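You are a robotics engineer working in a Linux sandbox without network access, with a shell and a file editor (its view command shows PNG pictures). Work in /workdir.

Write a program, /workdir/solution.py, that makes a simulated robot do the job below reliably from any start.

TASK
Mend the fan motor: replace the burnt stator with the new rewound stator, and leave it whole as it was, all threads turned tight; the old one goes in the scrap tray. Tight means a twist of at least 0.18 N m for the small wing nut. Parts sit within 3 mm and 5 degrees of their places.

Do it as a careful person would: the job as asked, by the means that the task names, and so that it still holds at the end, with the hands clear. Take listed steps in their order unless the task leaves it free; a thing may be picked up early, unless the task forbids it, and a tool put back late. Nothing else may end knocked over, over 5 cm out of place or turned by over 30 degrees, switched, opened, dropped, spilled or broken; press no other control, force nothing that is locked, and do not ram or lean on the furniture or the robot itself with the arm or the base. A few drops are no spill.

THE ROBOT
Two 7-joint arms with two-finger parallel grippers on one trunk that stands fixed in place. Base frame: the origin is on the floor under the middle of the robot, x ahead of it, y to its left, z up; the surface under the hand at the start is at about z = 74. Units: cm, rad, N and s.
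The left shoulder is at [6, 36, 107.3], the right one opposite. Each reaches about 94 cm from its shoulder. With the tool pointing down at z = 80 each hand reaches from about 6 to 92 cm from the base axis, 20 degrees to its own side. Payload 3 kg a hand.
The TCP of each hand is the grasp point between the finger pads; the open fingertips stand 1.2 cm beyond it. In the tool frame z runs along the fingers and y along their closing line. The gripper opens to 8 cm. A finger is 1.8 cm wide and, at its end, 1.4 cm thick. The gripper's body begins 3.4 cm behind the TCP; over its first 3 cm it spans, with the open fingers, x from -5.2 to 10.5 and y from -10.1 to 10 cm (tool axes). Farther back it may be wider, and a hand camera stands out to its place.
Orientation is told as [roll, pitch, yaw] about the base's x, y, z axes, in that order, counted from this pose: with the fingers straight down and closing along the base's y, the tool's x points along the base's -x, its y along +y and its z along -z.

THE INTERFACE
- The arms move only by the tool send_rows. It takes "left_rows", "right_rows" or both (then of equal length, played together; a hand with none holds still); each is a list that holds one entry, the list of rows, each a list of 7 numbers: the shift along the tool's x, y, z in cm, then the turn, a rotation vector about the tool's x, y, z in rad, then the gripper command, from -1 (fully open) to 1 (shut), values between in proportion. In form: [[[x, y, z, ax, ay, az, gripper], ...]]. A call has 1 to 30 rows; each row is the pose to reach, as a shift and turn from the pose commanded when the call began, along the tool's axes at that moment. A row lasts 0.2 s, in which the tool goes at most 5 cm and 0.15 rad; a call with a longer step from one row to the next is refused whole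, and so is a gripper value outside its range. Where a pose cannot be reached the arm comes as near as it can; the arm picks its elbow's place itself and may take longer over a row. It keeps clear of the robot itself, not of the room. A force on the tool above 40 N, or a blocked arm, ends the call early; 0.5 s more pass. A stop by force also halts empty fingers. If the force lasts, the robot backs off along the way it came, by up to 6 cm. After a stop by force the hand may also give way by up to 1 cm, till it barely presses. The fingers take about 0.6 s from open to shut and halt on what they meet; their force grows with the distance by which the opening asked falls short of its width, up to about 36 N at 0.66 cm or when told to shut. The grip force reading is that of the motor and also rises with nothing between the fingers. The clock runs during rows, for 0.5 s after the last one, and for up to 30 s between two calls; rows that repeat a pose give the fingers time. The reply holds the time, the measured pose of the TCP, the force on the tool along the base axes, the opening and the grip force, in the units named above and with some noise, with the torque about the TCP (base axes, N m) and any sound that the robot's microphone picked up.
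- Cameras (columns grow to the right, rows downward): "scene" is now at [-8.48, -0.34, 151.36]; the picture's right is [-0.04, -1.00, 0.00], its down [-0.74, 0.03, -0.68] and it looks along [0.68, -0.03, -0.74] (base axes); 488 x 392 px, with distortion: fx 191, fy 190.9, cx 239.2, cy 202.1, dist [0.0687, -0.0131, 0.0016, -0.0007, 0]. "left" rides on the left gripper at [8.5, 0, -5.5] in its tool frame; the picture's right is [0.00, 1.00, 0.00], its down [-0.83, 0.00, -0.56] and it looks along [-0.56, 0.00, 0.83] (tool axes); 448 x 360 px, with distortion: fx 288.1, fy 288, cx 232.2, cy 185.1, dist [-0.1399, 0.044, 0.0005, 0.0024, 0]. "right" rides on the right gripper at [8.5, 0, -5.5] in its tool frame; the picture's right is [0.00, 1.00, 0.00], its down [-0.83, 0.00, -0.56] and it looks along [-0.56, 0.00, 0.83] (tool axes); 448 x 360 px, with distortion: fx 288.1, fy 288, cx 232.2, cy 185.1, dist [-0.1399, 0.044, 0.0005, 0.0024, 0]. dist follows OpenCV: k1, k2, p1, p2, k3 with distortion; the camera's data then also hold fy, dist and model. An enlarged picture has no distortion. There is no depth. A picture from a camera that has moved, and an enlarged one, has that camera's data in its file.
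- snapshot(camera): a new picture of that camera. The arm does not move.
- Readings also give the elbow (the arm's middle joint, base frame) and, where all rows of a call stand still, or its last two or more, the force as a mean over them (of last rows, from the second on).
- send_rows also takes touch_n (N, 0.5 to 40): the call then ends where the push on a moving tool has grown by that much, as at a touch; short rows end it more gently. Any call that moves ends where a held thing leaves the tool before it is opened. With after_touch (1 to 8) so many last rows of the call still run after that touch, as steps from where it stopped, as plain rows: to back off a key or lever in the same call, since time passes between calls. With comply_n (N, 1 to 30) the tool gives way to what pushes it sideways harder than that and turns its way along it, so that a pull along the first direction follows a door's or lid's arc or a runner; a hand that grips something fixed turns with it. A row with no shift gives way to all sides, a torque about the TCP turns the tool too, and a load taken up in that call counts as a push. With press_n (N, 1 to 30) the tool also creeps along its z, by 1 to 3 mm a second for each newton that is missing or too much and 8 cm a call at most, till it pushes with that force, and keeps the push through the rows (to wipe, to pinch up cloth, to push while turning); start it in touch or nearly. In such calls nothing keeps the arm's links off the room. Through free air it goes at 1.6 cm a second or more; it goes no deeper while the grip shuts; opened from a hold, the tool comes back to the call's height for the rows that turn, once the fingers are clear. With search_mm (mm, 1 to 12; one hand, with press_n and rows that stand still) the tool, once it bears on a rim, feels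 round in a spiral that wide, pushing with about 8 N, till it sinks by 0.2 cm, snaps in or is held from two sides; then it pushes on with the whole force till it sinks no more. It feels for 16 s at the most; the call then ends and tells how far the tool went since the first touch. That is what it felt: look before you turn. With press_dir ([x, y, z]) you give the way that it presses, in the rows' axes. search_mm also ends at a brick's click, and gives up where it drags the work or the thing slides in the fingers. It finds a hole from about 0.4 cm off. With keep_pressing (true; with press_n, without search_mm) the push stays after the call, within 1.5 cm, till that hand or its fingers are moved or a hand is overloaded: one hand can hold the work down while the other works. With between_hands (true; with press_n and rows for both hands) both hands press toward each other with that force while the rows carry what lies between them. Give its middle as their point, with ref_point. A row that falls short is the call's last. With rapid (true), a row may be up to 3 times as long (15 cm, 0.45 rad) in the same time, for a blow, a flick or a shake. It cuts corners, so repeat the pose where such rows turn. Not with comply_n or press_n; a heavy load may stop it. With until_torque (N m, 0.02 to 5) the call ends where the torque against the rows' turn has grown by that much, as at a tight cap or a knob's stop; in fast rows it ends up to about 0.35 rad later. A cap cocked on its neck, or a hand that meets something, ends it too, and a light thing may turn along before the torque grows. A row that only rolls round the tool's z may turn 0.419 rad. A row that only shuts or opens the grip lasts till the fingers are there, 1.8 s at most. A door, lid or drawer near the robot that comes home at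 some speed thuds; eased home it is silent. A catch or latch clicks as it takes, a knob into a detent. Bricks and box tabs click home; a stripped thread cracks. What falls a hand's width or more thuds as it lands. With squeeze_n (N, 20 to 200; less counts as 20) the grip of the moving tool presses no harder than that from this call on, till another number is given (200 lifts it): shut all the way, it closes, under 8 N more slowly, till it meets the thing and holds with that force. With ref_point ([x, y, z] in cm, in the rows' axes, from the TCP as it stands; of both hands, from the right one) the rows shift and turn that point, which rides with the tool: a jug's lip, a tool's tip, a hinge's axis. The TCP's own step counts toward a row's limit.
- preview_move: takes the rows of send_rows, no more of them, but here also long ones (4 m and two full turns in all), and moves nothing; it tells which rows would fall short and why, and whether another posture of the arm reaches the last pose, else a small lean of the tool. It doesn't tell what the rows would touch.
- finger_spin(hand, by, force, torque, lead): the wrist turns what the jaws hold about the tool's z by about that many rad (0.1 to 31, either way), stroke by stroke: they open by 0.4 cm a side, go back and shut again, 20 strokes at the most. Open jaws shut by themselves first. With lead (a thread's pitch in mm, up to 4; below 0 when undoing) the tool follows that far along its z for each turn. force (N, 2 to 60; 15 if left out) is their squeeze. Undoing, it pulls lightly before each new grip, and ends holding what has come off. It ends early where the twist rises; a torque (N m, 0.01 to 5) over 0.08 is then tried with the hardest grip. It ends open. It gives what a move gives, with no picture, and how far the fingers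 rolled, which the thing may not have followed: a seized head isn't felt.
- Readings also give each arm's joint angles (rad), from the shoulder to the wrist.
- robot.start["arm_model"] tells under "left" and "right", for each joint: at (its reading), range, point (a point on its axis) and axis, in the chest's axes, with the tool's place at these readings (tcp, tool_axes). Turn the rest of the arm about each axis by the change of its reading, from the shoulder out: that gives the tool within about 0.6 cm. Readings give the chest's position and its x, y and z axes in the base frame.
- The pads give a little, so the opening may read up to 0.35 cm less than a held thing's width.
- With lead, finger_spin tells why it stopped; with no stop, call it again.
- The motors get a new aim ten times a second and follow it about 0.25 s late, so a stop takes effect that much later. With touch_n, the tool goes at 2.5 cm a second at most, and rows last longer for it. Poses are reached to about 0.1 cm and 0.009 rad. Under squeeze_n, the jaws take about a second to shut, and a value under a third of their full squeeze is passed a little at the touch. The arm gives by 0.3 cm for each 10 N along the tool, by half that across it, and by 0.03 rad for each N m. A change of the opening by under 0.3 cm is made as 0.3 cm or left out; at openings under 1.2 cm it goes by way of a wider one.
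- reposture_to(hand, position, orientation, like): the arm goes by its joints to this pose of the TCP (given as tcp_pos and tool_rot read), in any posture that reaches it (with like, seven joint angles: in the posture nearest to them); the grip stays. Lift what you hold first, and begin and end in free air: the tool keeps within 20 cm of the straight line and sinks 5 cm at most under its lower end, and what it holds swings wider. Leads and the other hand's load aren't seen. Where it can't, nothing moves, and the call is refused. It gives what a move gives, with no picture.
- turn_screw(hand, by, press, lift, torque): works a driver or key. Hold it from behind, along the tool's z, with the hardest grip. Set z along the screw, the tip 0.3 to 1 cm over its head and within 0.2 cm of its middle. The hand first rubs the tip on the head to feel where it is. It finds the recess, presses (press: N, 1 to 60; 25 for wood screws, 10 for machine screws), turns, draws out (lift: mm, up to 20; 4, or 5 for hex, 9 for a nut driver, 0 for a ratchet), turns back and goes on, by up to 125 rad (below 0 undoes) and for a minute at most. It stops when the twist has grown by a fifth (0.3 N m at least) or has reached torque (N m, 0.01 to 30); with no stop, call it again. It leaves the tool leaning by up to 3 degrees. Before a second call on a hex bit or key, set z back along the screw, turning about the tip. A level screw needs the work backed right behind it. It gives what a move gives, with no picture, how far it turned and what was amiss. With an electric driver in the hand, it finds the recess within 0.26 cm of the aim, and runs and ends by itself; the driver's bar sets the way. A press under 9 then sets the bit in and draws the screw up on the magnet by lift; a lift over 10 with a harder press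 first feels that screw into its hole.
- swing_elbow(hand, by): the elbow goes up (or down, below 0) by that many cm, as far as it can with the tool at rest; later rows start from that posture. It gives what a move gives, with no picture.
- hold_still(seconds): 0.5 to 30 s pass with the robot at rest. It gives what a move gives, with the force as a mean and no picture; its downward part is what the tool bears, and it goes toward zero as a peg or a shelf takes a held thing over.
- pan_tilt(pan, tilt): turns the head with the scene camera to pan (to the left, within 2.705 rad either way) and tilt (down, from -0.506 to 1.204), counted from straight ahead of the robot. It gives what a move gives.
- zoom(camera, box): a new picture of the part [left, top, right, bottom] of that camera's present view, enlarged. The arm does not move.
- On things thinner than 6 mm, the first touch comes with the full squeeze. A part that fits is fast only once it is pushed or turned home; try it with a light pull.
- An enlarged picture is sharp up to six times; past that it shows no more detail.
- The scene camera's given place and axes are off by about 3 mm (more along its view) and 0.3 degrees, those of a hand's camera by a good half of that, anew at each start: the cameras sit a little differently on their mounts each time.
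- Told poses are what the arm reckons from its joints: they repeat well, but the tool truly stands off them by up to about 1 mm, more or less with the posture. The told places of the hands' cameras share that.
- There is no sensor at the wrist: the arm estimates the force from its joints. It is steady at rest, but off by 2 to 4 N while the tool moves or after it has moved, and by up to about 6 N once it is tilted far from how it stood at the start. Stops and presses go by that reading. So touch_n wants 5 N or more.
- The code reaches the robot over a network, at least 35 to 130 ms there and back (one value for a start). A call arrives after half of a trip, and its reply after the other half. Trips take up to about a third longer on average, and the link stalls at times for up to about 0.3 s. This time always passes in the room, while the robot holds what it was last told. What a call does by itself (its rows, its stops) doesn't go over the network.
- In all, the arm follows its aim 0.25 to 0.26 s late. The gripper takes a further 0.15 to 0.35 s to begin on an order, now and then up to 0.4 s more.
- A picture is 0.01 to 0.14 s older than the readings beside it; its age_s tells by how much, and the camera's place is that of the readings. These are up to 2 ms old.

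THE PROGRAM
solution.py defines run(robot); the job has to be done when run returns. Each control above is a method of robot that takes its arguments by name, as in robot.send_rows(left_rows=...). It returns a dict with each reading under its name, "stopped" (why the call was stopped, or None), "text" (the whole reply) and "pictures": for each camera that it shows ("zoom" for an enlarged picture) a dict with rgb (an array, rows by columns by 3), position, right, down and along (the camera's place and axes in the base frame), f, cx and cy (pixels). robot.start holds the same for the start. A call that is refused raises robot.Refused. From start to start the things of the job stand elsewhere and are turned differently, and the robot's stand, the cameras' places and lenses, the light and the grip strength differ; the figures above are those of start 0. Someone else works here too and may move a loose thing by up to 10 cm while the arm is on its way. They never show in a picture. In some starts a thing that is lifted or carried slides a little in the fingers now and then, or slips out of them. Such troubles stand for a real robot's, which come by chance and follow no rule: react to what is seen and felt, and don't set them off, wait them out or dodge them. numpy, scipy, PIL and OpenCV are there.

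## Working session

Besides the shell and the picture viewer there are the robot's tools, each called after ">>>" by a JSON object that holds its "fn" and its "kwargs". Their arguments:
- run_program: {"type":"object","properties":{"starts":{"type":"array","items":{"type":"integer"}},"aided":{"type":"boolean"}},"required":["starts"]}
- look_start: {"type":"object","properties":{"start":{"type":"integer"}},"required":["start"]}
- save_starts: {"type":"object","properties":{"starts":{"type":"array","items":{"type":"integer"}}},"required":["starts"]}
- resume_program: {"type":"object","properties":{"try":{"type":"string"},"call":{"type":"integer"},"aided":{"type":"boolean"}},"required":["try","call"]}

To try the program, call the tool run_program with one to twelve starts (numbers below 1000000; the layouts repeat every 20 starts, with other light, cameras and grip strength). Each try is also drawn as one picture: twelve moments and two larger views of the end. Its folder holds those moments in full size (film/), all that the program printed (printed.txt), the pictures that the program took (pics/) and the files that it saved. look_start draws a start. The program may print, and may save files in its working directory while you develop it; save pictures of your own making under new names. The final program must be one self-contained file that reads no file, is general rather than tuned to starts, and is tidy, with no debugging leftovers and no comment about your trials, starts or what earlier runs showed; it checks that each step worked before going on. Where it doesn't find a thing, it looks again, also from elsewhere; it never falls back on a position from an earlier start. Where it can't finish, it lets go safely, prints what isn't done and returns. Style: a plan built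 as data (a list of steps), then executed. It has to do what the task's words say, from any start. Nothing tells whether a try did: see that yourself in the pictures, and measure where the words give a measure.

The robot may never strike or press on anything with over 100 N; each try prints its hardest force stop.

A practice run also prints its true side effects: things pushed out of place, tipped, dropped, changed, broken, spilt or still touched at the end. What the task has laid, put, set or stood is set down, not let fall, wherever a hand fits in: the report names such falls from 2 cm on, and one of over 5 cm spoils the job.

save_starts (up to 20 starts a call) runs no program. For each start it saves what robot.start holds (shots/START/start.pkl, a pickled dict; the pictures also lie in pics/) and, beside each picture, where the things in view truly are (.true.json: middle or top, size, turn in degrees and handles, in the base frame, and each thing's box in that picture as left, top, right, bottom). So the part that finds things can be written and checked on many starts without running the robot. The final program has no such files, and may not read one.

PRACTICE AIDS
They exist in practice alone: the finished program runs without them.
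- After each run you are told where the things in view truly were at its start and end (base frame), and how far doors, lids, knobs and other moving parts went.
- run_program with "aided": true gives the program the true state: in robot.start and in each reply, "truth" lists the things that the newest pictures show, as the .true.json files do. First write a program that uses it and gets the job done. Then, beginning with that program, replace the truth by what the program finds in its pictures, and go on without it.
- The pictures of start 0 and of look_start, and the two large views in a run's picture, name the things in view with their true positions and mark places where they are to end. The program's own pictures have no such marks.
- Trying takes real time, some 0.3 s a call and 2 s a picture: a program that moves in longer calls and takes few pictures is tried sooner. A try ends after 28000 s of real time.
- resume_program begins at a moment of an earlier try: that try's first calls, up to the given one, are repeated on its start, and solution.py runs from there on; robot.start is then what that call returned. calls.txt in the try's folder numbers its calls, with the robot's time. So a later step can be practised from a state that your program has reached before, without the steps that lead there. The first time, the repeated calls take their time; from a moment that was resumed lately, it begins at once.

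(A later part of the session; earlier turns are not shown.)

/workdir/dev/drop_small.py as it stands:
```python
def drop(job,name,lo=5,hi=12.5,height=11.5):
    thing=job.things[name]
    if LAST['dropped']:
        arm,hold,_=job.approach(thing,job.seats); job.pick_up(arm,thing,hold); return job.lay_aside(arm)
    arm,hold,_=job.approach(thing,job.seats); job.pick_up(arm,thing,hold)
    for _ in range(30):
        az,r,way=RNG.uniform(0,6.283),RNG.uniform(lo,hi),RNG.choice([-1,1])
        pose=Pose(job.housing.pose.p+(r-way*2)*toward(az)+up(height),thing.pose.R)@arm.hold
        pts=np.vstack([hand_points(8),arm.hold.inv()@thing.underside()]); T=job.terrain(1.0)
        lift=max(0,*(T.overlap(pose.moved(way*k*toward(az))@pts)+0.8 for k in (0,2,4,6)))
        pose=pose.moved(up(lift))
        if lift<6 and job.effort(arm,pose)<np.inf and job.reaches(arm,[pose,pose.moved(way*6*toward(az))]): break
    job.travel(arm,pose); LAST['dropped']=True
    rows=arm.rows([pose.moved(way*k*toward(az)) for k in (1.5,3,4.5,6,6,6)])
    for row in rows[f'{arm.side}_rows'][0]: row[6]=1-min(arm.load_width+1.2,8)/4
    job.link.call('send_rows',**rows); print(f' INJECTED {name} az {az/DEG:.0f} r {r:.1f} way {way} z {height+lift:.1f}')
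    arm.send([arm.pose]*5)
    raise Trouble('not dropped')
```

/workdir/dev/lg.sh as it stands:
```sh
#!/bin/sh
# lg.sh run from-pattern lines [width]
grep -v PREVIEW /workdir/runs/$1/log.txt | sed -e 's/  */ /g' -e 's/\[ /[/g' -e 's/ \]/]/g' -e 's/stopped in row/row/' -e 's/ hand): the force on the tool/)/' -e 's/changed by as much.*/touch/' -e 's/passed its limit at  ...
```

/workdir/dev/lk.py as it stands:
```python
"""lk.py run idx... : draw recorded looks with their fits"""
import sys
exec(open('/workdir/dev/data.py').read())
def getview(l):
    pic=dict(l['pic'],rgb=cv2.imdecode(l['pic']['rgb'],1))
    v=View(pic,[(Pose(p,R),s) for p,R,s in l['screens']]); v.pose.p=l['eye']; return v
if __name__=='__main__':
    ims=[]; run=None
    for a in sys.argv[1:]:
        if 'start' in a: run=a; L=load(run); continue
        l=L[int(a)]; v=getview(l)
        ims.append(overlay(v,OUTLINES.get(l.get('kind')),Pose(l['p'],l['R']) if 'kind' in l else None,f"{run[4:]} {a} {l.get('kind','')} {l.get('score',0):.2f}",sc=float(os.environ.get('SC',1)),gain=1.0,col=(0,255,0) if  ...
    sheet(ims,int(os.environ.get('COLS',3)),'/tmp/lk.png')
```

>>> {"fn": "run_program", "kwargs": {"starts": [60,61,62,63,64,65,66,67], "aided": true}}

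```text
start 60: the program ran to its end; ended at 1576 s after 793 calls; force stops 0; side effects: none; picture: runs/039_start60/film.png
truly, at the start (base frame, cm): rewound stator middle [66.0, 24.3, 81.7], turned -101.0 degrees; top cover middle [49.4, -5.0, 81.7], turned -90.0 degrees; clip-on capacitor middle [47.6, -6.5, 86.8], turned -120.0 degrees; small wing nut middle [56.5, -5.0, 83.4], turned -90.0 degrees; small wing nut middle [44.5, 1.9, 83.4], turned -90.0 degrees; small wing nut middle [44.5, -11.9, 83.4], turned -90.0 degrees; burnt stator middle [48.5, -5.0, 82.8], turned -90.0 degrees; scrap top [53.5, -37.0, 74.4], turned -90.0 degrees; stator rest block middle [66.0, 24.3, 75.3], turned -101.0 degrees; scrap tray middle [53.5, -37.0, 75.5], turned -90.0 degrees; motor housing middle [48.5, -5.0, 80.0], turned -90.0 degrees; motor leaflet middle [75.1, -11.3, 87.3], turned -85.0 degrees
truly, at the end (base frame, cm): rewound stator middle [66.0, 24.3, 81.7], turned -101.0 degrees; top cover middle [49.4, -5.0, 81.7], turned -89.0 degrees; clip-on capacitor middle [43.2, 14.1, 76.6], turned -136.0 degrees; small wing nut middle [56.5, -4.9, 83.4], turned -89.0 degrees; small wing nut middle [42.2, -7.3, 83.2], turned -34.0 degrees; small wing nut middle [44.5, -12.0, 83.4], turned -89.0 degrees; burnt stator middle [48.5, -5.0, 82.8], turned -90.0 degrees; scrap top [53.5, -37.0, 74.4], turned -90.0 degrees; motor housing middle [48.5, -5.0, 80.0], turned -89.0 degrees; motor leaflet middle [75.1, -11.3, 87.3], turned -85.0 degrees; scrap tray middle [53.5, -37.0, 75.5], turned -90.0 degrees; stator rest block middle [66.0, 24.3, 75.3], turned -101.0 degrees
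drop second nut: the second nut slipped in the fingers
drop second nut: the second nut slipped in the fingers
drop capacitor: the capacitor slipped in the fingers
drop capacitor: the capacitor is not seen in the fingers
drop capacitor: the capacitor does not lie ready to be taken
drop second nut: the second nut slipped in the fingers
drop second nut: the second nut slipped in the fingers
EXCEPTION
ABORT n call
    if (LAST['clock'] or 0)>LIMIT: raise SystemError('clock')
                                   ^^^^^^^^^^^^^^^^^^^^^^^^^^
SystemError: clock

EXCEPTION

start 61: the program ran to its end; ended at 579 s after 362 calls; force stops 0; side effects: none; picture: runs/039_start61/film.png
truly, at the start (base frame, cm): rewound stator middle [40.8, 31.5, 79.8], turned -179.0 degrees; top cover middle [49.4, 10.0, 81.7], turned -90.0 degrees; clip-on capacitor middle [47.6, 8.5, 86.8], turned -120.0 degrees; small wing nut middle [56.5, 10.0, 83.4], turned -90.0 degrees; small wing nut middle [44.5, 16.9, 83.4], turned -90.0 degrees; small wing nut middle [44.5, 3.1, 83.4], turned -90.0 degrees; burnt stator middle [48.5, 10.0, 82.8], turned -90.0 degrees; scrap top [53.5, -22.0, 74.4], turned -90.0 degrees; scrap tray middle [53.5, -22.0, 75.5], turned -90.0 degrees; motor housing middle [48.5, 10.0, 80.0], turned -90.0 degrees; stator rest block middle [53.5, 40.0, 75.3], turned -90.0 degrees; motor leaflet middle [79.1, 0.7, 87.3], turned -99.0 degrees
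truly, at the end (base frame, cm): rewound stator middle [40.8, 31.5, 79.8], turned -179.0 degrees; top cover middle [49.4, 10.0, 81.7], turned -89.0 degrees; clip-on capacitor middle [62.5, 21.7, 76.6], turned -121.0 degrees; small wing nut middle [56.4, 10.2, 83.4], turned -89.0 degrees; small wing nut middle [53.9, 10.1, 83.2], turned -178.0 degrees; small wing nut middle [44.5, 3.0, 83.4], turned -89.0 degrees; burnt stator middle [48.4, 10.0, 82.8], turned -89.0 degrees; scrap top [53.5, -22.0, 74.4], turned -90.0 degrees; stator rest block middle [53.5, 40.0, 75.3], turned -90.0 degrees; scrap tray middle [53.5, -22.0, 75.5], turned -90.0 degrees; motor housing middle [48.4, 10.0, 80.0], turned -89.0 degrees
drop second nut: the second nut slipped in the fingers
drop second nut: no hand has room to set the second nut right
drop second nut: no hand has room to set the second nut right
drop second nut: no hand has room to set the second nut right
drop second nut: no hand has room to set the second nut right
drop second nut: no hand has room to set the second nut right
drop second nut: no hand has room to set the second nut right
drop second nut: no hand has room to set the second nut right
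drop second nut: no hand has room to set the second nut right
Not done: drop second nut

start 62: the program ran to its end; ended at 811 s after 517 calls; force stops 0; side effects: fm capacitor is still touched; picture: runs/039_start62/film.png
truly, at the start (base frame, cm): rewound stator middle [46.8, 30.9, 81.7], turned -105.0 degrees; top cover middle [54.5, 5.0, 81.7], turned -90.0 degrees; clip-on capacitor middle [52.6, 3.5, 86.8], turned -120.0 degrees; small wing nut middle [61.5, 5.0, 83.4], turned -90.0 degrees; small wing nut middle [49.5, 11.9, 83.4], turned -90.0 degrees; small wing nut middle [49.5, -1.9, 83.4], turned -90.0 degrees; burnt stator middle [53.5, 5.0, 82.8], turned -90.0 degrees; scrap top [58.5, -27.0, 74.4], turned -90.0 degrees; scrap tray middle [58.5, -27.0, 75.5], turned -90.0 degrees; stator rest block middle [46.8, 30.9, 75.3], turned -105.0 degrees; motor housing middle [53.5, 5.0, 80.0], turned -90.0 degrees; motor leaflet middle [82.8, 8.6, 87.3], turned -95.0 degrees
truly, at the end (base frame, cm): rewound stator middle [46.8, 30.9, 81.7], turned -105.0 degrees; top cover middle [54.4, 5.0, 81.7], turned -89.0 degrees; clip-on capacitor middle [42.1, 38.5, 104.1], turned 90.0 degrees; small wing nut middle [61.4, 5.1, 83.4], turned -89.0 degrees; small wing nut middle [46.4, -13.5, 74.9], turned 179.0 degrees; small wing nut middle [49.5, -2.0, 83.4], turned -89.0 degrees; burnt stator middle [53.4, 5.0, 82.8], turned -90.0 degrees; scrap top [58.5, -27.0, 74.4], turned -90.0 degrees; stator rest block middle [46.8, 30.9, 75.3], turned -105.0 degrees; scrap tray middle [58.5, -27.0, 75.5], turned -90.0 degrees
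drop second nut: the second nut slipped in the fingers
drop second nut: the second nut slipped in the fingers
drop second nut: the second nut slipped in the fingers
drop capacitor: the capacitor slipped in the fingers
drop capacitor: the left arm stopped: stopped in row 18 (left hand): the arm was blocked (forearm on something outside); the commanded pos
drop capacitor: the left arm stopped: stopped in row 3 (left hand): the arm was blocked (forearm on something outside); the commanded pose
drop capacitor: the left arm stopped: stopped in row 4 (left hand): the arm was blocked (forearm on something outside); the commanded pose
drop capacitor: the left arm stopped: stopped in row 4 (left hand): the arm was blocked (forearm on something outside); the commanded pose
drop capacitor: the left arm stopped: stopped in row 4 (left hand): the arm was blocked (forearm on something outside); the commanded pose
drop capacitor: the left arm stopped: stopped in row 3 (left hand): the arm was blocked (forearm on something outside); the commanded pose
drop capacitor: the left arm stopped: stopped in row 4 (left hand): the arm was blocked (forearm on something outside); the commanded pose
drop capacitor: the left arm stopped: stopped in row 3 (left hand): the arm was blocked (forearm on something outside); the commanded pose
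free hands: the left arm stopped: stopped in row 3 (left hand): the arm was blocked (forearm on something outside); the commanded pose
lower loads: the left arm stopped: stopped in row 4 (left hand): the arm was blocked (forearm on something outside); the commanded pose
Not done: drop capacitor

start 63: the program ran to its end; ended at 948 s after 502 calls; force stops 0; side effects: none; picture: runs/039_start63/film.png
truly, at the start (base frame, cm): rewound stator middle [61.0, 21.8, 81.7], turned -83.0 degrees; top cover middle [59.4, -5.0, 81.7], turned -90.0 degrees; clip-on capacitor middle [57.6, -6.5, 86.8], turned -120.0 degrees; small wing nut middle [66.5, -5.0, 83.4], turned -90.0 degrees; small wing nut middle [54.5, 1.9, 83.4], turned -90.0 degrees; small wing nut middle [54.5, -11.9, 83.4], turned -90.0 degrees; burnt stator middle [58.5, -5.0, 82.8], turned -90.0 degrees; scrap top [63.5, -37.0, 74.4], turned -90.0 degrees; stator rest block middle [61.0, 21.8, 75.3], turned -83.0 degrees; motor housing middle [58.5, -5.0, 80.0], turned -90.0 degrees; scrap tray middle [63.5, -37.0, 75.5], turned -90.0 degrees
truly, at the end (base frame, cm): rewound stator middle [61.0, 21.8, 81.7], turned -83.0 degrees; top cover middle [59.4, -5.0, 81.7], turned -89.0 degrees; clip-on capacitor middle [46.4, 10.1, 76.6], turned -89.0 degrees; small wing nut middle [66.5, -4.9, 83.4], turned -89.0 degrees; small wing nut middle [59.0, -11.6, 83.2], turned -180.0 degrees; small wing nut middle [54.5, -12.0, 83.4], turned -89.0 degrees; burnt stator middle [58.5, -5.0, 82.8], turned -89.0 degrees; scrap top [63.5, -37.0, 74.4], turned -90.0 degrees; scrap tray middle [63.5, -37.0, 75.5], turned -90.0 degrees; stator rest block middle [61.0, 21.8, 75.3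], turned -83.0 degrees
drop second nut: the second nut slipped in the fingers
drop second nut: no hand has room to set the second nut right
drop second nut: no hand has room to set the second nut right
drop second nut: no hand has room to set the second nut right
drop second nut: no hand has room to set the second nut right
drop second nut: no hand has room to set the second nut right
drop second nut: no hand has room to set the second nut right
drop second nut: no hand has room to set the second nut right
drop second nut: no hand has room to set the second nut right
Not done: drop second nut

start 64: the program ran to its end; ended at 1559 s after 610 calls; force stops 0; side effects: none; picture: runs/039_start64/film.png
truly, at the start (base frame, cm): rewound stator middle [78.7, 34.1, 81.7], turned -83.0 degrees; top cover middle [64.4, 5.0, 81.7], turned -90.0 degrees; clip-on capacitor middle [62.6, 3.5, 86.8], turned -120.0 degrees; small wing nut middle [71.5, 5.0, 83.4], turned -90.0 degrees; small wing nut middle [59.5, 11.9, 83.4], turned -90.0 degrees; small wing nut middle [59.5, -1.9, 83.4], turned -90.0 degrees; burnt stator middle [63.5, 5.0, 82.8], turned -90.0 degrees; scrap top [68.5, -27.0, 74.4], turned -90.0 degrees; scrap tray middle [68.5, -27.0, 75.5], turned -90.0 degrees; motor housing middle [63.5, 5.0, 80.0], turned -90.0 degrees; motor leaflet middle [91.1, -4.5, 87.3], turned -89.0 degrees
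truly, at the end (base frame, cm): rewound stator middle [78.7, 34.1, 81.7], turned -83.0 degrees; top cover middle [64.4, 5.0, 81.7], turned -89.0 degrees; clip-on capacitor middle [64.1, -8.3, 75.4], turned -7.0 degrees; small wing nut middle [71.4, 5.2, 83.4], turned -89.0 degrees; small wing nut middle [54.7, 37.1, 74.9], turned -180.0 degrees; small wing nut middle [59.6, -2.0, 83.4], turned -89.0 degrees; burnt stator middle [63.4, 5.0, 82.8], turned -89.0 degrees; scrap top [68.7, -27.1, 74.4], turned -91.0 degrees; motor housing middle [63.4, 5.0, 80.0], turned -89.0 degrees; scrap tray middle [68.7, -27.1, 75.5], turned -91.0 degrees; motor leaflet middle [91.1, -4.5, 87.3], turned -89.0 degrees
drop second nut: the second nut slipped in the fingers
drop second nut: no hand has room to set the second nut right
drop second nut: no hand has room to set the second nut right
drop second nut: no hand has room to set the second nut right
drop second nut: no hand has room to set the second nut right
drop second nut: no hand has room to set the second nut right
drop second nut: no hand has room to set the second nut right
drop second nut: the second nut slipped in the fingers
drop capacitor: the capacitor slipped in the fingers
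EXCEPTION
ABORT n call
    if (LAST['clock'] or 0)>LIMIT: raise SystemError('clock')
                                   ^^^^^^^^^^^^^^^^^^^^^^^^^^
SystemError: clock

EXCEPTION

start 65: the program ran to its end; ended at 562 s after 390 calls; force stops 0; side effects: none; picture: runs/039_start65/film.png
truly, at the start (base frame, cm): rewound stator middle [65.4, 18.7, 81.7], turned -115.0 degrees; top cover middle [59.4, -5.0, 81.7], turned -90.0 degrees; clip-on capacitor middle [57.6, -6.5, 86.8], turned -120.0 degrees; small wing nut middle [66.5, -5.0, 83.4], turned -90.0 degrees; small wing nut middle [54.5, 1.9, 83.4], turned -90.0 degrees; small wing nut middle [54.5, -11.9, 83.4], turned -90.0 degrees; burnt stator middle [58.5, -5.0, 82.8], turned -90.0 degrees; scrap top [63.5, -37.0, 74.4], turned -90.0 degrees; stator rest block middle [65.4, 18.7, 75.3], turned -115.0 degrees; motor housing middle [58.5, -5.0, 80.0], turned -90.0 degrees; motor leaflet middle [89.0, -1.2, 87.3], turned -102.0 degrees; scrap tray middle [63.5, -37.0, 75.5], turned -90.0 degrees
truly, at the end (base frame, cm): rewound stator middle [65.4, 18.7, 81.7], turned -115.0 degrees; top cover middle [59.4, -5.0, 81.7], turned -89.0 degrees; clip-on capacitor middle [49.1, 10.2, 76.6], turned -92.0 degrees; small wing nut middle [66.5, -4.9, 83.4], turned -89.0 degrees; small wing nut middle [61.2, 12.7, 74.7], turned -165.0 degrees; small wing nut middle [54.5, -12.0, 83.4], turned -89.0 degrees; burnt stator middle [58.5, -5.0, 82.8], turned -89.0 degrees; scrap top [63.5, -37.0, 74.4], turned -90.0 degrees; scrap tray middle [63.5, -37.0, 75.5], turned -90.0 degrees; stator rest block middle [65.4, 18.7, 75.3], turned -115.0 degrees
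drop second nut: the second nut slipped in the fingers
drop second nut: the second nut slipped in the fingers
drop capacitor: the capacitor slipped in the fingers
drop second nut: the second nut slipped in the fingers
drop second nut: no hand has room to set the second nut right
drop second nut: no hand has room to set the second nut right
drop second nut: no hand has room to set the second nut right
drop second nut: no hand has room to set the second nut right
drop second nut: no hand has room to set the second nut right
drop second nut: no hand has room to set the second nut right
drop second nut: no hand has room to set the second nut right
drop second nut: no hand has room to set the second nut right
Not done: drop second nut

start 66: the program ran to its end; ended at 1501 s after 784 calls; force stops 1, the hardest at 40 N; side effects: fm capacitor is still touched; picture: runs/039_start66/film.png
truly, at the start (base frame, cm): rewound stator middle [45.7, 20.1, 79.8], turned 13.0 degrees; top cover middle [54.4, 0.0, 81.7], turned -90.0 degrees; clip-on capacitor middle [52.6, -1.5, 86.8], turned -120.0 degrees; small wing nut middle [61.5, 0.0, 83.4], turned -90.0 degrees; small wing nut middle [49.5, -6.9, 83.4], turned -90.0 degrees; burnt stator middle [53.5, 0.0, 82.8], turned -90.0 degrees; scrap top [58.5, -32.0, 74.4], turned -90.0 degrees; stator rest block middle [58.5, 30.0, 75.3], turned -90.0 degrees; scrap tray middle [58.5, -32.0, 75.5], turned -90.0 degrees; motor leaflet middle [79.9, 1.8, 87.3], turned -86.0 degrees; motor housing middle [53.5, 0.0, 80.0], turned -90.0 degrees
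truly, at the end (base frame, cm): rewound stator middle [45.7, 20.1, 79.8], turned 13.0 degrees; top cover middle [54.4, 0.0, 81.7], turned -89.0 degrees; clip-on capacitor middle [45.2, 37.0, 76.6], turned -1.0 degrees; small wing nut middle [43.6, -19.0, 74.9], turned 106.0 degrees; burnt stator middle [53.4, 0.0, 82.8], turned -89.0 degrees; scrap top [58.5, -32.0, 74.4], turned -90.0 degrees; stator rest block middle [58.5, 30.0, 75.3], turned -90.0 degrees; scrap tray middle [58.5, -32.0, 75.5], turned -90.0 degrees; motor housing middle [53.4, 0.0, 80.0], turned -89.0 degrees
drop second nut: the second nut slipped in the fingers
drop second nut: the second nut slipped in the fingers
drop capacitor: the capacitor slipped in the fingers
drop capacitor: the capacitor slipped in the fingers
drop second nut: the second nut slipped in the fingers
drop second nut: no hand has room to move the second nut
drop second nut: the right arm stopped: stopped in row 12 (right hand): the force on the tool passed its limit at 40 N (the readings are fro
drop second nut: the second nut slipped in the fingers
EXCEPTION
ABORT n call
    if (LAST['clock'] or 0)>LIMIT: raise SystemError('clock')
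                                   ^^^^^^^^^^^^^^^^^^^^^^^^^^
SystemError: clock

EXCEPTION

start 67: the program ran to its end; ended at 997 s after 675 calls; force stops 0; side effects: none; picture: runs/039_start67/film.png
truly, at the start (base frame, cm): rewound stator middle [57.3, 24.8, 81.7], turned -98.0 degrees; top cover middle [64.4, 5.0, 81.7], turned -90.0 degrees; clip-on capacitor middle [62.6, 3.5, 86.8], turned -120.0 degrees; small wing nut middle [71.5, 5.0, 83.4], turned -90.0 degrees; small wing nut middle [59.5, 11.9, 83.4], turned -90.0 degrees; small wing nut middle [59.5, -1.9, 83.4], turned -90.0 degrees; burnt stator middle [63.5, 5.0, 82.8], turned -90.0 degrees; scrap top [68.5, -27.0, 74.4], turned -90.0 degrees; stator rest block middle [57.3, 24.8, 75.3], turned -98.0 degrees; motor housing middle [63.5, 5.0, 80.0], turned -90.0 degrees; scrap tray middle [68.5, -27.0, 75.5], turned -90.0 degrees
truly, at the end (base frame, cm): rewound stator middle [57.3, 24.8, 81.7], turned -98.0 degrees; top cover middle [64.4, 5.0, 81.7], turned -89.0 degrees; clip-on capacitor middle [73.9, 21.5, 76.6], turned -109.0 degrees; small wing nut middle [71.4, 5.1, 83.4], turned -89.0 degrees; small wing nut middle [54.8, 42.6, 74.9], turned -1.0 degrees; small wing nut middle [59.5, -2.0, 83.4], turned -89.0 degrees; burnt stator middle [63.4, 5.0, 82.8], turned -89.0 degrees; scrap top [68.5, -27.0, 74.4], turned -90.0 degrees; stator rest block middle [57.3, 24.8, 75.3], turned -98.0 degrees; motor housing middle [63.4, 5.0, 80.0], turned -89.0 degrees; scrap tray middle [68.5, -27.0, 75.5], turned -90.0 degrees
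take off capacitor: the capacitor slipped in the fingers
drop second nut: the second nut slipped in the fingers
drop second nut: the second nut slipped in the fingers
drop capacitor: the capacitor slipped in the fingers
drop second nut: the second nut slipped in the fingers
drop second nut: the second nut slipped in the fingers
drop capacitor: the capacitor slipped in the fingers
drop second nut: the second nut slipped in the fingers
```

```bash
cd /workdir; for s in 60 61 62 63 64 65 66 67; do echo "== $s"; grep -E 'INJECTED|FOUND|ODD|^done: (8|9|1[0-9])' runs/039_start$s/log.txt | sed -e 's/second nut/n/' -e 's/capacitor/c/' -e 's/ mounted False//' -e 's/  */ /g' -e 's/rel=\[[^]]* \([-0-9.]*\) *\]/z\1/' -e 's/ line \[.*\]//' -e 's/ calls.*//' -e 's/ INJECTED/\n#INJ/' -e 's/FOUND [nc]/F/' -e 's/ODD [nc] tilt [0-9]*/O/' -e 's/askew/a/' -e 's/lean /l/' -e 's/tilt /t/' -e 's/done: [0-9]* drop [nc]/DONE/' | tr '\n' '|' | sed 's/#/\n#/g' | cut -c1-520; echo; done
```

```text
== 60
|
#INJ n az 249 r 7.2 way -1 z 15.5| F z9.41 r=6.0 t94| O l-10 a 81 w=3.3| F z0.04 r=18.5 t0|DONE t=408.9||
#INJ n az 250 r 11.0 way 1 z 11.5| F z0.02 r=11.5 t0| O l-30 a 30 w=3.24| F z0.02 r=16.8 t0|DONE t=496.8||
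#INJ c az 321 r 7.0 way 1 z 11.5| F z2.23 r=15.6 t93| F z1.31 r=15.3 t94| O l30 a 63 w=2.6| F z-0.08 r=19.9 t0| O l0 a 0 w=2.68| F z0.03 r=23.0 t0| F z0.05 r=20.7 t0|DONE t=1164.9||
#INJ n az 207 r 5.1 way 1 z 15.5| F z8.68 r=5.4 t0|DONE t=1371.2||
#INJ n az 200 r 5.2 way -1 z 15.5| F z8.68 r=6.6 t0|

== 61
|
#INJ n az 2 r 5.7 way 1 z 14.7| F z8.69 r=5.5 t0| F z0.83 r=21.7 t123|

== 62
|
#INJ n az 93 r 8.6 way -1 z 11.5| F z0.02 r=10.1 t0| O l-20 a 20 w=1.25|DONE t=424.1||
#INJ n az 89 r 6.5 way 1 z 14.7| F z8.67 r=6.1 t0| O l0 a 0 w=1.25| F z0.04 r=25.8 t0|DONE t=694.9||
#INJ c az 244 r 6.6 way -1 z 15.5| F z0.62 r=19.2 t92| O l-0 a 94 w=2.58|

== 63
|
#INJ n az 275 r 6.6 way 1 z 11.5| F z4.64 r=26.3 t172| F z3.98 r=31.1 t112| F z4.65 r=26.2 t169| F z3.95 r=30.9 t109| F z3.94 r=31.0 t120| F z1.71 r=40.8 t167|

== 64
|
#INJ n az 34 r 10.9 way -1 z 11.5| F z-0.01 r=11.0 t6| O l-20 a 20 w=1.19| F z0.03 r=30.3 t0|DONE t=263.8||
#INJ n az 325 r 8.7 way -1 z 14.6| F z0.94 r=12.9 t119| O l40 a 83 w=1.16| F z0.92 r=25.6 t119| O l-10 a 107 w=3.27| F z r=24.7 t116| O l-30 a 87 w=3.27| F z r=24.2 t119| O l-30 a 89 w=3.27| F z0.01 r=30.4 t0|DONE t=486.9||
#INJ c az 293 r 6.3 way 1 z 11.5| F z r=12.4 t94| F z1.07 r=10.8 t84|

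== 65
|
#INJ n az 237 r 12.1 way 1 z 11.5| F z0.03 r=12.9 t0| O l-30 a 30 w=3.3| F z0.03 r=21.8 t0|DONE t=258.5||
#INJ n az 125 r 8.4 way -1 z 14.7| F z0.55 r=15.6 t78| O l10 a 87 w=1.2| F z r=32.1 t0|DONE t=370.8||
#INJ c az 12 r 7.6 way 1 z 13.3| F z8.67 r=5.8 t0|DONE t=486.2||
#INJ n az 91 r 11.1 way -1 z 11.5| F z0.56 r=17.1 t85|

== 66
|
#INJ n az 138 r 12.4 way -1 z 11.5| F z0.02 r=13.3 t0|DONE t=227.1||
#INJ n az 46 r 11.0 way -1 z 14.6| F z0.01 r=18.9 t0| O l-0 a 0 w=0.24| F z-0.01 r=44.3 t0|DONE t=418.9||
#INJ c az 71 r 5.1 way -1 z 16.0| F z1.01 r=15.4 t87| O l20 a 108 w=2.64| F z1.24 r=37.5 t92| O l20 a 73 w=2.58| F z0.24 r=41.0 t0|DONE t=1112.2||
#INJ n az 337 r 10.5 way -1 z 11.5| F z0.01 r=10.6 t0| O l-10 a 10 w=0.26| F z0.13 r=18.4 t0| O l0 a 0 w=1.28| F z0.03 r=20.1 t0| O l-0 a 0 w=1.28| F z0.03 r=20.2 t0| O l0 a 0 w=1.28| F z0.03 r=20.3 t0| O l0 a 0 w=1.28| F z0.02 r=20.2 t0| O l0 a 0 w=1.28| F z0.03 r=20.1 t0| O l0 a 0 w=1.28|DONE t=1392.9||
#INJ n az 197 r 9.8 way 1 z 11.5| F z0.02 r=10.2 t0| O l-30 a 30 w=3.2| F z0.01 r=20.0 t0|DONE t=1483.5|

== 67
 F z0.31 r=22.3 t0||
#INJ n az 4 r 9.5 way -1 z 14.7| F z0.02 r=16.8 t0|DONE t=233.2||
#INJ n az 209 r 10.9 way 1 z 11.5| F z r=21.4 t8| F z1.77 r=21.2 t179| O l-30 a 148 w=1.28| F z0.98 r=17.9 t119| O l-10 a 108 w=3.26| F z r=18.6 t119| O l20 a 99 w=3.26| F z1.11 r=26.2 t124| O l-30 a 92 w=3.26| F z0.04 r=30.2 t0|DONE t=485.1||
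#INJ c az 79 r 7.9 way -1 z 16.0| F z8.82 r=7.3 t0|DONE t=575.2||
#INJ n az 260 r 6.4 way -1 z 15.5| F z r=16.4 t0| O l-0 a 0 w=1.28| F z r=21.6 t0|DONE t=677.8||
#INJ n az 294 r 10.5 way 1 z 11.5| F z0.02 r=11.4 t0| O l30 a 30 w=3.2| F z0.01 r=22.0 t0|DONE t=780.4||
#INJ c az 82 r 5.7 way -1 z 15.5| F z8.75 r=8.3 t0|DONE t=883.2||
#INJ n az 156 r 9.1 way -1 z 11.5| F z0.95 r=12.5 t120| O l-30 a 88 w=3.26| F z0.03 r=30.1 t0|DONE t=996.7|
```

```bash
cd /workdir && cat > dev/cmp.sh <<'E'
#!/bin/sh
# cmp.sh run from-pattern lines : log with runs of NONE looks folded
/workdir/dev/lg.sh $1 "$2" 5000 ${4:-175} | grep -v 'HOME\|SOUND' | awk '/ NONE /{n++; if($0~/ERR/ && $0!~/BAD/) print; else if(n==1) first=$1" "$2; last=$1" "$2; next} {if(n) print "  .."n" NONE "first" - "last; n=0; print}' | head -$3
E
chmod +x dev/cmp.sh; dev/cmp.sh 039_start60 'INJECTED capacitor' 48; echo ======; dev/cmp.sh 039_start61 'INJECTED' 14; echo =====; dev/cmp.sh 039_start63 'INJECTED' 16
```

```text
 INJECTED capacitor az 321 r 7.0 way 1 z 11.5
drop capacitor: the capacitor slipped in the fingers
 #157 538.8 r spot capacitor ok 0.53 p=[47.5 -20.6 76.19] yaw -102 tilt 92.7 d=[-2.1 2.41 2.23] w=8.0 ERR [0.05 -0.2 0.11] yaw -97.3 tt 92
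  ..29 NONE #158 538.8 - #186 538.8
 #187 538.8 r spot capacitor ok 0.52 p=[47.34 -20.4 75.48] yaw 175 tilt 92.8 d=[-5.86 6.6 1.52] w=8.0 ERR [0.01 -0.05 0.03] yaw 179.8 tt 92
  ..1 NONE #188 538.8 - #188 538.8
 #190 742.4 s spot capacitor ok 0.51 p=[48.16 -19.78 75.66] yaw -111 tilt 92.0 d=[-3.85 4.03 1.7] 6.6s ERR [0.79 0.57 0.02] yaw -106.2 tt 92 BAD
  ..36 NONE #191 742.4 - #226 742.4
 #227 742.4 s spot capacitor ok 0.49 p=[48.22 -19.77 75.59] yaw -113 tilt 92.1 d=[-4.98 7.23 1.63] 6.0s ERR [0.84 0.57 -0.03] yaw -108.5 tt 92 BAD
  ..1 NONE #228 742.4 - #228 742.4
 FOUND capacitor rel=[-0.93 -15.54 2.23] r=15.6 tilt 93 mounted False
 upright capacitor right p=[49.9 -25.39 74.9] yaw 85 lean -10 open 3.9 0.2s
  ..1 NONE #229 968.0 - #229 968.0
 #231 968.0 r spot capacitor ok 0.60 p=[47.36 -20.69 75.22] yaw 95 tilt 91.1 d=[-2.64 -1.29 1.26] w=4.6 ERR [0.13 -0.27 0.08] yaw 100.4 tt 92
 #232 968.0 r spot capacitor ok 0.51 p=[47.46 -21. 75.41] yaw -47 tilt 82.9 d=[-2.94 3.59 1.44] w=4.6 ERR [0.09 -0.67 0.22] yaw -42.3 tt 92 BAD
  ..1 NONE #233 968.0 - #233 968.0
 #234 968.0 r spot capacitor ok 0.63 p=[47.39 -20.31 75.27] yaw 122 tilt 93.8 d=[-0.11 0.29 1.31] w=4.6 ERR [0.13 0.08 -0.07] yaw 126.5 tt 92
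 FOUND capacitor rel=[-1.04 -15.25 1.31] r=15.3 tilt 94 mounted False
 upright capacitor right p=[50.18 -24.71 75.41] yaw 101 lean -30 open 4.3 0.2s
 #235 994.2 r capacitor ok 0.61 p=[47.39 -20.27 75.37] yaw 124 tilt 93.6 d=[-0. 0.03 0.1] w=4.6 ERR [0.1 0.1 0.02] yaw 129.1 tt 92
 upright capacitor right p=[50.09 -24.71 75.48] yaw -94 lean 30 open 3.9 0.2s
 1011.1 r touch_n=6 p=[50.12 -24.71 75.49] yaw=-94.8 F=[-0.2 2. 2.2] w=3.9 row 14 (right) touch
 ODD capacitor tilt 94 lean 30 askew 63 line [1. 0.08 0.01] w=2.6
 #236 1014.4 r capacitor ok 0.56 p=[47.55 -20.42 77.57] yaw 92 tilt 91.9 d=[0.15 -0.12 -0.83] w=2.6 ERR [0.18 0.04 -0.36] yaw 96.9 tt 92
 upright capacitor right p=[40.8 14.6 78.52] yaw -45 lean -40 open 4.1 0.0s
 1025.3 r touch_n=6 p=[40.8 14.62 78.33] yaw=-45.3 F=[0.8 1. 3.9] w=2.6 row 14 (right) touch
 #238 1029.0 r spot capacitor ok 0.81 p=[40.85 13.3 73.88] yaw 121 tilt 1.5 d=[-1.15 0.29 -0.08] w=8.0 ERR [1.47 -0.03 -0.1] yaw 67.7 tt 0 BAD
 FOUND capacitor rel=[-7.58 18.35 -0.08] r=19.9 tilt 0 mounted False
 choose capacitor NO WAY
 upright capacitor left p=[39.29 15.92 77.68] yaw -59 lean 0 open 3.9 0.2s
 #239 1050.7 l capacitor ok 0.83 p=[41.37 13.72 74.03] yaw 132 tilt 1.4 d=[0.52 0.42 0.15] w=4.6 ERR [1.71 0.19 0.05] yaw 79.3 tt 0 BAD
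 choose capacitor NO WAY
 upright capacitor left p=[39.32 15.97 77.83] yaw -48 lean 0 open 3.9 0.2s
 #240 1052.5 l capacitor ok 0.84 p=[41.79 14.13 74.02] yaw 144 tilt 1.4 d=[0.42 0.41 -0.] w=4.6 ERR [1.9 0.35 0.05] yaw 90.7 tt 0 BAD
 choose capacitor NO WAY
 upright capacitor left p=[39.33 15.94 77.82] yaw -36 lean 0 open 3.9 0.2s
 #241 1054.0 l capacitor ok 0.84 p=[41.77 14.15 74.02] yaw 144 tilt 1.4 d=[-0.02 0.02 -0.] w=4.6 ERR [1.88 0.37 0.05] yaw 90.7 tt 0 BAD
 upright capacitor left p=[39.31 15.96 77.82] yaw -36 lean 0 open 3.9 0.2s
 ODD capacitor tilt 0 lean 0 askew 0 line [0. 1. 0.] w=2.68
 #242 1064.2 l capacitor ok 0.75 p=[41.81 14.11 76.96] yaw 144 tilt 1.7 d=[0.07 -0.02 -0.08] w=2.68 ERR [1.92 0.33 -0.02] yaw 91.6 tt 0 BAD
 upright capacitor left p=[40.8 14.6 77.81] yaw 45 lean 0 open 4.2 0.0s
 1072.0 l touch_n=6 p=[40.81 14.64 77.8] yaw=45.2 F=[1.5 -0.7 1.9] w=2.68 row 12 (left) touch
 #244 1075.8 l spot capacitor ok 0.82 p=[42.48 17.12 73.99] yaw -124 tilt 0.8 d=[-1.12 -0.29 0.03] w=7.96 ERR [-0.27 2.08 0.02] yaw 102.4 tt 0 BAD
 FOUND capacitor rel=[-5.95 22.18 0.03] r=23.0 tilt 0 mounted False
 choose capacitor left yaw -124 -> [0. 0. 84.16] yaw -119 0.0s
 #245 1089.6 l capacitor ok 0.49 p=[42.03 17.49 73.97] yaw -113 tilt 1.3 d=[-0.45 0.38 -0.02] w=4.56 ERR [-0.44 2.31 -0.] yaw 113.1 tt 0 BAD
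 choose capacitor left yaw -113 -> [0. 0. 84.16] yaw -119 0.0s
 #246 1091.1 l capacitor ok 0.52 p=[42.32 17.33 73.97] yaw -120 tilt 1.4 d=[0.29 -0.16 -0.] w=4.56 ERR [-0.33 2.24 -0.] yaw 106.3 tt 0 BAD
======
 INJECTED second nut az 2 r 5.7 way 1 z 14.7
drop second nut: the second nut slipped in the fingers
  ..5 NONE #53 178.3 - #57 178.3
 #58 178.3 l spot nut ok 0.42 p=[53.91 10.15 82.62] yaw 2 tilt 4.7 d=[0.71 -1.25 -0.01] w=7.98 ERR [0.01 0.05 0.32] yaw -0.2 tt 0
  ..28 NONE #59 178.3 - #87 257.8
 #88 257.8 s spot nut ok 0.39 p=[70.79 2.88 74.94] yaw -104 tilt 127.9 d=[1.18 -2.12 1.02] 1.5s ERR [15.05 -7.56 -9.01] yaw -14.9 tt 0 BAD
  ..6 NONE #89 257.8 - #94 257.8
 #95 257.8 s spot nut ok 0.40 p=[54.48 10.59 89.94] yaw -99 tilt 133.7 d=[-3.63 0.46 1.3] 2.1s ERR [-1.28 0.27 5.92] yaw -10.2 tt 0 BAD
  ..37 NONE #96 257.8 - #133 320.3
 #134 320.3 l spot nut ok 0.40 p=[53.69 10.45 82.65] yaw -179 tilt 1.4 d=[0.49 -0.95 0.02] w=7.98 ERR [-0.21 0.35 0.35] yaw -1.1 tt 0 BAD
  ..26 NONE #135 320.3 - #160 320.3
 FOUND second nut rel=[5.53 0.24 8.69] r=5.5 tilt 0 mounted False
 choose second nut NO WAY
 upright second nut left p=[53.91 10.15 83.87] yaw 2 lean 0 open 2.5 0.2s
=====
 INJECTED second nut az 275 r 6.6 way 1 z 11.5
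drop second nut: the second nut slipped in the fingers
  ..31 NONE #56 177.4 - #86 177.4
 #87 177.4 r spot nut ok 0.39 p=[56.24 -31.14 78.67] yaw -92 tilt 172.2 d=[-1.76 0.66 1.68] w=7.99 ERR [1.65 -19.23 -5.63] yaw -2.9 tt 0 BAD
  ..68 NONE #88 177.4 - #157 321.9
 FOUND second nut rel=[-2.28 -26.16 4.64] r=26.3 tilt 172 mounted False
 upright second nut right p=[55.89 -31.59 78.35] yaw 44 lean -30 open 3.6 0.2s
  ..1 NONE #158 399.8 - #158 399.8
 #160 399.8 r spot nut ok 0.41 p=[79.52 6.62 74.56] yaw -86 tilt 103.4 d=[-0.88 4.41 0.53] w=4.59 ERR [13.83 11.19 -9.05] yaw 2.9 tt 0 BAD
  ..6 NONE #161 399.8 - #166 399.8
 #167 399.8 r spot nut ok 0.55 p=[62.62 -35.83 78.01] yaw -89 tilt 111.5 d=[4.62 0.77 1.02] w=4.59 ERR [4.44 -24.07 -5.52] yaw -89.4 tt 0 BAD
 FOUND second nut rel=[4.1 -30.85 3.98] r=31.1 tilt 112 mounted False
 upright second nut right p=[64.11 -35.54 78.61] yaw 11 lean 20 open 4.6 0.2s
  ..42 NONE #168 425.8 - #211 504.6
 #212 504.6 r spot nut ok 0.41 p=[63.08 -29.85 78.63] yaw 180 tilt 167.1 d=[0.28 1.95 1.64] w=7.99 ERR [4.18 -18.07 -5.45] yaw -0.2 tt 0 BAD
 #213 504.6 r spot nut ok 0.39 p=[56.52 -34.46 78.7] yaw -92 tilt 167.5 d=[-1.48 2.14 1.71] w=7.99 ERR [1.86 -22.58 -5.58] yaw -3.0 tt 0 BAD
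```

```bash
cd /workdir && for f in $(ls -d runs/03[0-58]_*); do [ -f $f/log.txt ] && awk -v f=$(basename $f) '/left the tool/{l=$0} /slipped in the fingers/{s=$0; q=1; next} q&&/FOUND/{gsub(/  */," ",l); match(l,/p=\[[^]]*\]/); print f, s, substr(l,RSTART,RLENGTH), $0; q=0; l=""} q&&/^done|^Not/{print f,s,"(no FOUND line)"; q=0}' $f/log.txt; done | sed -e 's/  */ /g' -e 's/: the .* slipped in the fingers//' -e 's/mounted False//' | cut -c1-170; SC=0.8 COLS=3 python dev/lk.py 039_start61 58 134 039_start63 167 87 039_start60 239 234
```

```text
030_start20 unscrew third nut (no FOUND line)
030_start23 unscrew third nut (no FOUND line)
030_start25 unscrew second nut (no FOUND line)
035_start45 take off capacitor (no FOUND line)
035_start50 unscrew first nut (no FOUND line)
035_start51 screw on second nut (no FOUND line)
038_start52 push on bearing p=[70.24 29.28 90.23] FOUND bearing rel=[18.15 31.37 -0.03] r=36.2 tilt 10 
038_start55 unscrew third nut p=[ 49.79 -17.43 81.81] FOUND third nut rel=[ -7.74 -15.1 0.01] r=17.0 tilt 0 
038_start55 screw on second nut p=[58.13 10.64 87.11] FOUND second nut rel=[ 1.74 12.14 -0. ] r=12.3 tilt 0 
038_start58 scrap burnt stator p=[53.63 -9.69 92.23] FOUND burnt stator rel=[0.12 0.29 3.13] r=0.3 tilt 0 mounted True
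038_start58 fit cover p=[47.54 29.59 83.48] FOUND cover rel=[-6.31 44.52 -0.12] r=45.0 tilt 0 
```

View /tmp/lk.png

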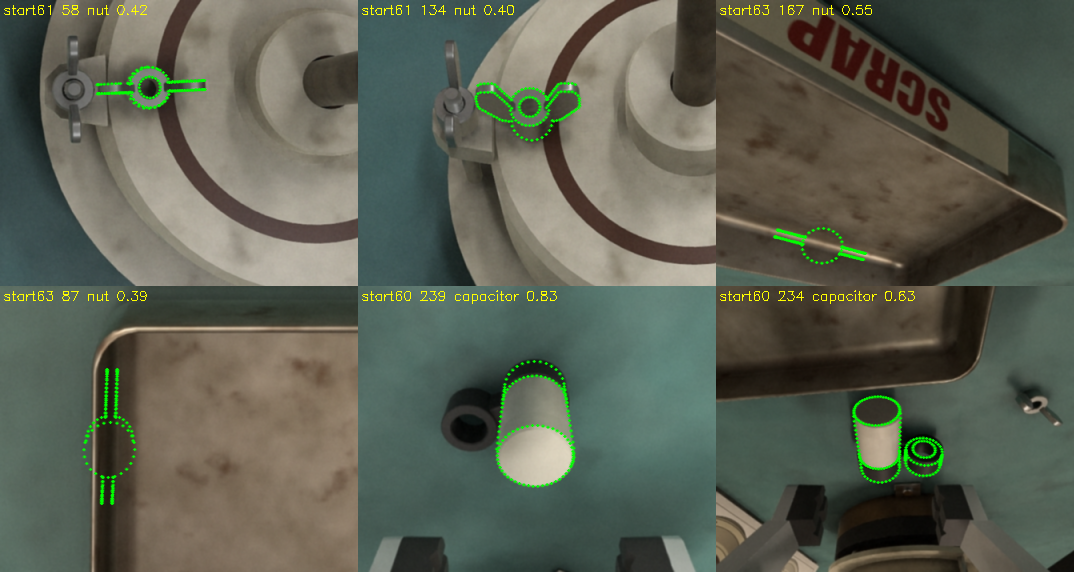

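```bash
cd /workdir && dev/cmp.sh 039_start62 'INJECTED capacitor' 14; echo ======; dev/cmp.sh 039_start64 'INJECTED capacitor' 26; echo =====; dev/cmp.sh 039_start66 'az 337' 60 | tail -42 | grep -v 'nut ok'; grep PREVIEW runs/039_start66/log.txt | tail -3 | cut -c1-200
```

```text
 INJECTED capacitor az 244 r 6.6 way -1 z 15.5
drop capacitor: the capacitor slipped in the fingers
 #242 736.7 l spot capacitor ok 0.62 p=[55.75 -14.05 74.65] yaw -105 tilt 91.6 d=[-3.45 -0.65 0.62] w=7.97 ERR [0.01 0.02 -0.1] yaw -96.8 tt 92
 FOUND capacitor rel=[2.26 -19.03 0.62] r=19.2 tilt 92 mounted False
 upright capacitor left p=[59.41 -10.03 75.64] yaw -101 lean 0 open 3.9 0.3s
 #243 755.6 l capacitor ok 0.61 p=[56.04 -14.31 74.36] yaw -107 tilt 93.9 d=[0.29 -0.26 -0.29] w=4.56 ERR [0.19 -0.14 -0.4] yaw -99.2 tt 92 BAD
 upright capacitor left p=[59.5 -10.12 75.38] yaw -99 lean 0 open 3.9 0.2s
 766.6 l touch_n=6 p=[59.53 -10.18 75.26] yaw=-99.0 F=[-0.9 2.2 2.4] w=3.87 row 14 (left) touch
 ODD capacitor tilt 94 lean -0 askew 94 line [0.91 0.42 0.] w=2.58
 #244 769.9 l capacitor ok 0.72 p=[55.92 -14.22 77.56] yaw -104 tilt 91.5 d=[-0.12 0.06 0.19] w=2.58 ERR [0.16 -0.11 -0.26] yaw -95.0 tt 92
 upright capacitor left p=[66. 25.8 78.95] yaw -90 lean 60 open 4.1 0.0s
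 775.9 l [] p=[65.33 21.85 84.27] yaw=-90.5 F=[-1.4 3.2 1.] w=2.58 row 18 (left hand): the arm was blocked (forearm on something outside); the com
drop capacitor: the left arm stopped: row 18 (left hand): the arm was blocked (forearm on something outside); the commanded pos
 upright capacitor left p=[66. 25.8 78.95] yaw -90 lean 60 open 4.1 0.0s
======
 INJECTED capacitor az 293 r 6.3 way 1 z 11.5
drop capacitor: the capacitor slipped in the fingers
  ..71 NONE #101 525.0 - #172 724.8
 #174 918.1 l spot capacitor ok 0.49 p=[69. -6.16 75.26] yaw 60 tilt 94.1 d=[3.4 5.24 1.2] w=7.99 ERR [2.86 -0.22 -0.03] yaw 66.9 tt 92 BAD
 #178 918.1 l spot capacitor NONE 0.45 p=[62.97 -5.32 75.45] yaw 111 tilt 94.3 d=[-4.63 2.48 1.39] w=7.99 ERR [0.24 0.18 0.09] yaw 117.9 tt 92
 #181 918.1 l spot capacitor NONE 0.44 p=[62.95 -5.32 75.45] yaw 110 tilt 94.2 d=[0.15 2.48 1.39] w=7.99 ERR [0.23 0.18 0.1] yaw 117.4 tt 92
  ..31 NONE #175 918.1 - #205 918.1
 FOUND capacitor rel=[5.51 -11.09 1.2] r=12.4 tilt 94 mounted False
 upright capacitor right p=[65.5 -9.55 75.51] yaw -98 lean 40 open 3.9 0.2s
 #210 1099.0 r spot capacitor NONE 0.42 p=[62.49 -5.81 75.03] yaw -50 tilt 86.5 d=[-6.51 0.35 0.98] w=4.59 ERR [-0.03 -0.2 -0.32] yaw -43.2 tt 92
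 #211 1099.0 r spot capacitor NONE 0.42 p=[63.14 -5.57 75.73] yaw -118 tilt 92.5 d=[-4.46 2.23 1.68] w=4.59 ERR [0.43 -0.04 0.02] yaw -110.9 tt 92
  ..19 NONE #206 1099.0 - #226 1186.0
 #227 1186.0 r spot capacitor ok 0.46 p=[62.5 -5.83 75.12] yaw -3 tilt 83.9 d=[-6.49 0.33 1.07] w=7.99 ERR [-0.05 -0.22 0.] yaw 3.5 tt 92
  ..68 NONE #228 1186.0 - #296 1373.0
 FOUND capacitor rel=[-0.98 -10.75 1.07] r=10.8 tilt 84 mounted False
 upright capacitor right p=[65.3 -9.8 75.53] yaw -94 lean 40 open 3.9 0.2s
ABORT n call
 if (LAST['clock'] or 0)>LIMIT: raise SystemError('clock')
 ^^^^^^^^^^^^^^^^^^^^^^^^^^
SystemError: clock

 EXCEPTION Traceback (most recent call last):
 File "solution.py", line 1910, in run
 if not attempt(job,step): [attempt(job,s,1) for s in STAND_DOWN]; print('Not done: '+title(step)); break
 ~~~~~~~^^^^^^^^^^
 File "solution.py", line 1739, in attempt
=====
 FOUND second nut rel=[-6.99 -17.07 0.13] r=18.4 tilt 0 mounted False
 choose second nut NO WAY
 upright second nut right p=[46.44 -17.1 75.33] yaw 91 lean 0 open 2.5 0.2s
 upright second nut right p=[46.45 -17.06 75.29] yaw 91 lean 0 open 2.5 0.2s
 1211.2 r touch_n=6 p=[46.49 -17.08 75.25] yaw=91.2 F=[0.2 -0.1 -0.5] w=2.5 row 12 (right) touch
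 ODD second nut tilt 0 lean 0 askew 0 line [0. 1. 0.] w=1.28
 upright second nut right p=[46.4 -19. 75.22] yaw 90 lean 0 open 2.8 0.0s
 1220.0 r touch_n=6 p=[46.5 -18.95 75.22] yaw=89.7 F=[-1.2 -0.6 -0.2] w=1.28 row 13 (right) touch
 FOUND second nut rel=[-7.01 -18.86 0.03] r=20.1 tilt 0 mounted False
 choose second nut NO WAY
 upright second nut right p=[46.42 -18.89 75.23] yaw 90 lean 0 open 2.5 0.2s
 upright second nut right p=[46.4 -18.93 75.3] yaw 90 lean 0 open 2.5 0.2s
 1237.0 r touch_n=6 p=[46.47 -18.92 75.23] yaw=90.2 F=[-0.6 -0.8 0.2] w=2.48 row 14 (right) touch
 ODD second nut tilt 0 lean -0 askew 0 line [0. 1. 0.] w=1.28
 upright second nut right p=[46.4 -19. 75.27] yaw 90 lean 0 open 2.8 0.0s
 1247.1 r touch_n=6 p=[46.41 -19.03 75.24] yaw=90.3 F=[0.9 -0.8 0.] w=1.28 row 13 (right) touch
 FOUND second nut rel=[-7.05 -18.96 0.03] r=20.2 tilt 0 mounted False
 choose second nut NO WAY
 upright second nut right p=[46.38 -18.99 75.24] yaw 90 lean 0 open 2.5 0.2s
 upright second nut right p=[46.39 -19.03 75.29] yaw 90 lean 0 open 2.5 0.2s
 1266.1 r touch_n=6 p=[46.38 -18.93 75.25] yaw=90.1 F=[-0.3 -1.1 0.1] w=2.5 row 12 (right) touch
 ODD second nut tilt 0 lean 0 askew 0 line [0. 1. 0.] w=1.28
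 upright second nut right p=[46.4 -19. 75.17] yaw 90 lean 0 open 2.8 0.0s
 1276.7 r touch_n=6 p=[46.39 -18.98 75.23] yaw=90.1 F=[1.2 -0.3 -0.1] w=1.28 row 13 (right) touch
 FOUND second nut rel=[-7.04 -19.04 0.03] r=20.3 tilt 0 mounted False
 choose second nut NO WAY
 upright second nut right p=[46.38 -19.07 75.24] yaw 90 lean 0 open 2.5 0.2s
 upright second nut right p=[46.39 -19.09 75.28] yaw 90 lean 0 open 2.5 0.2s
```

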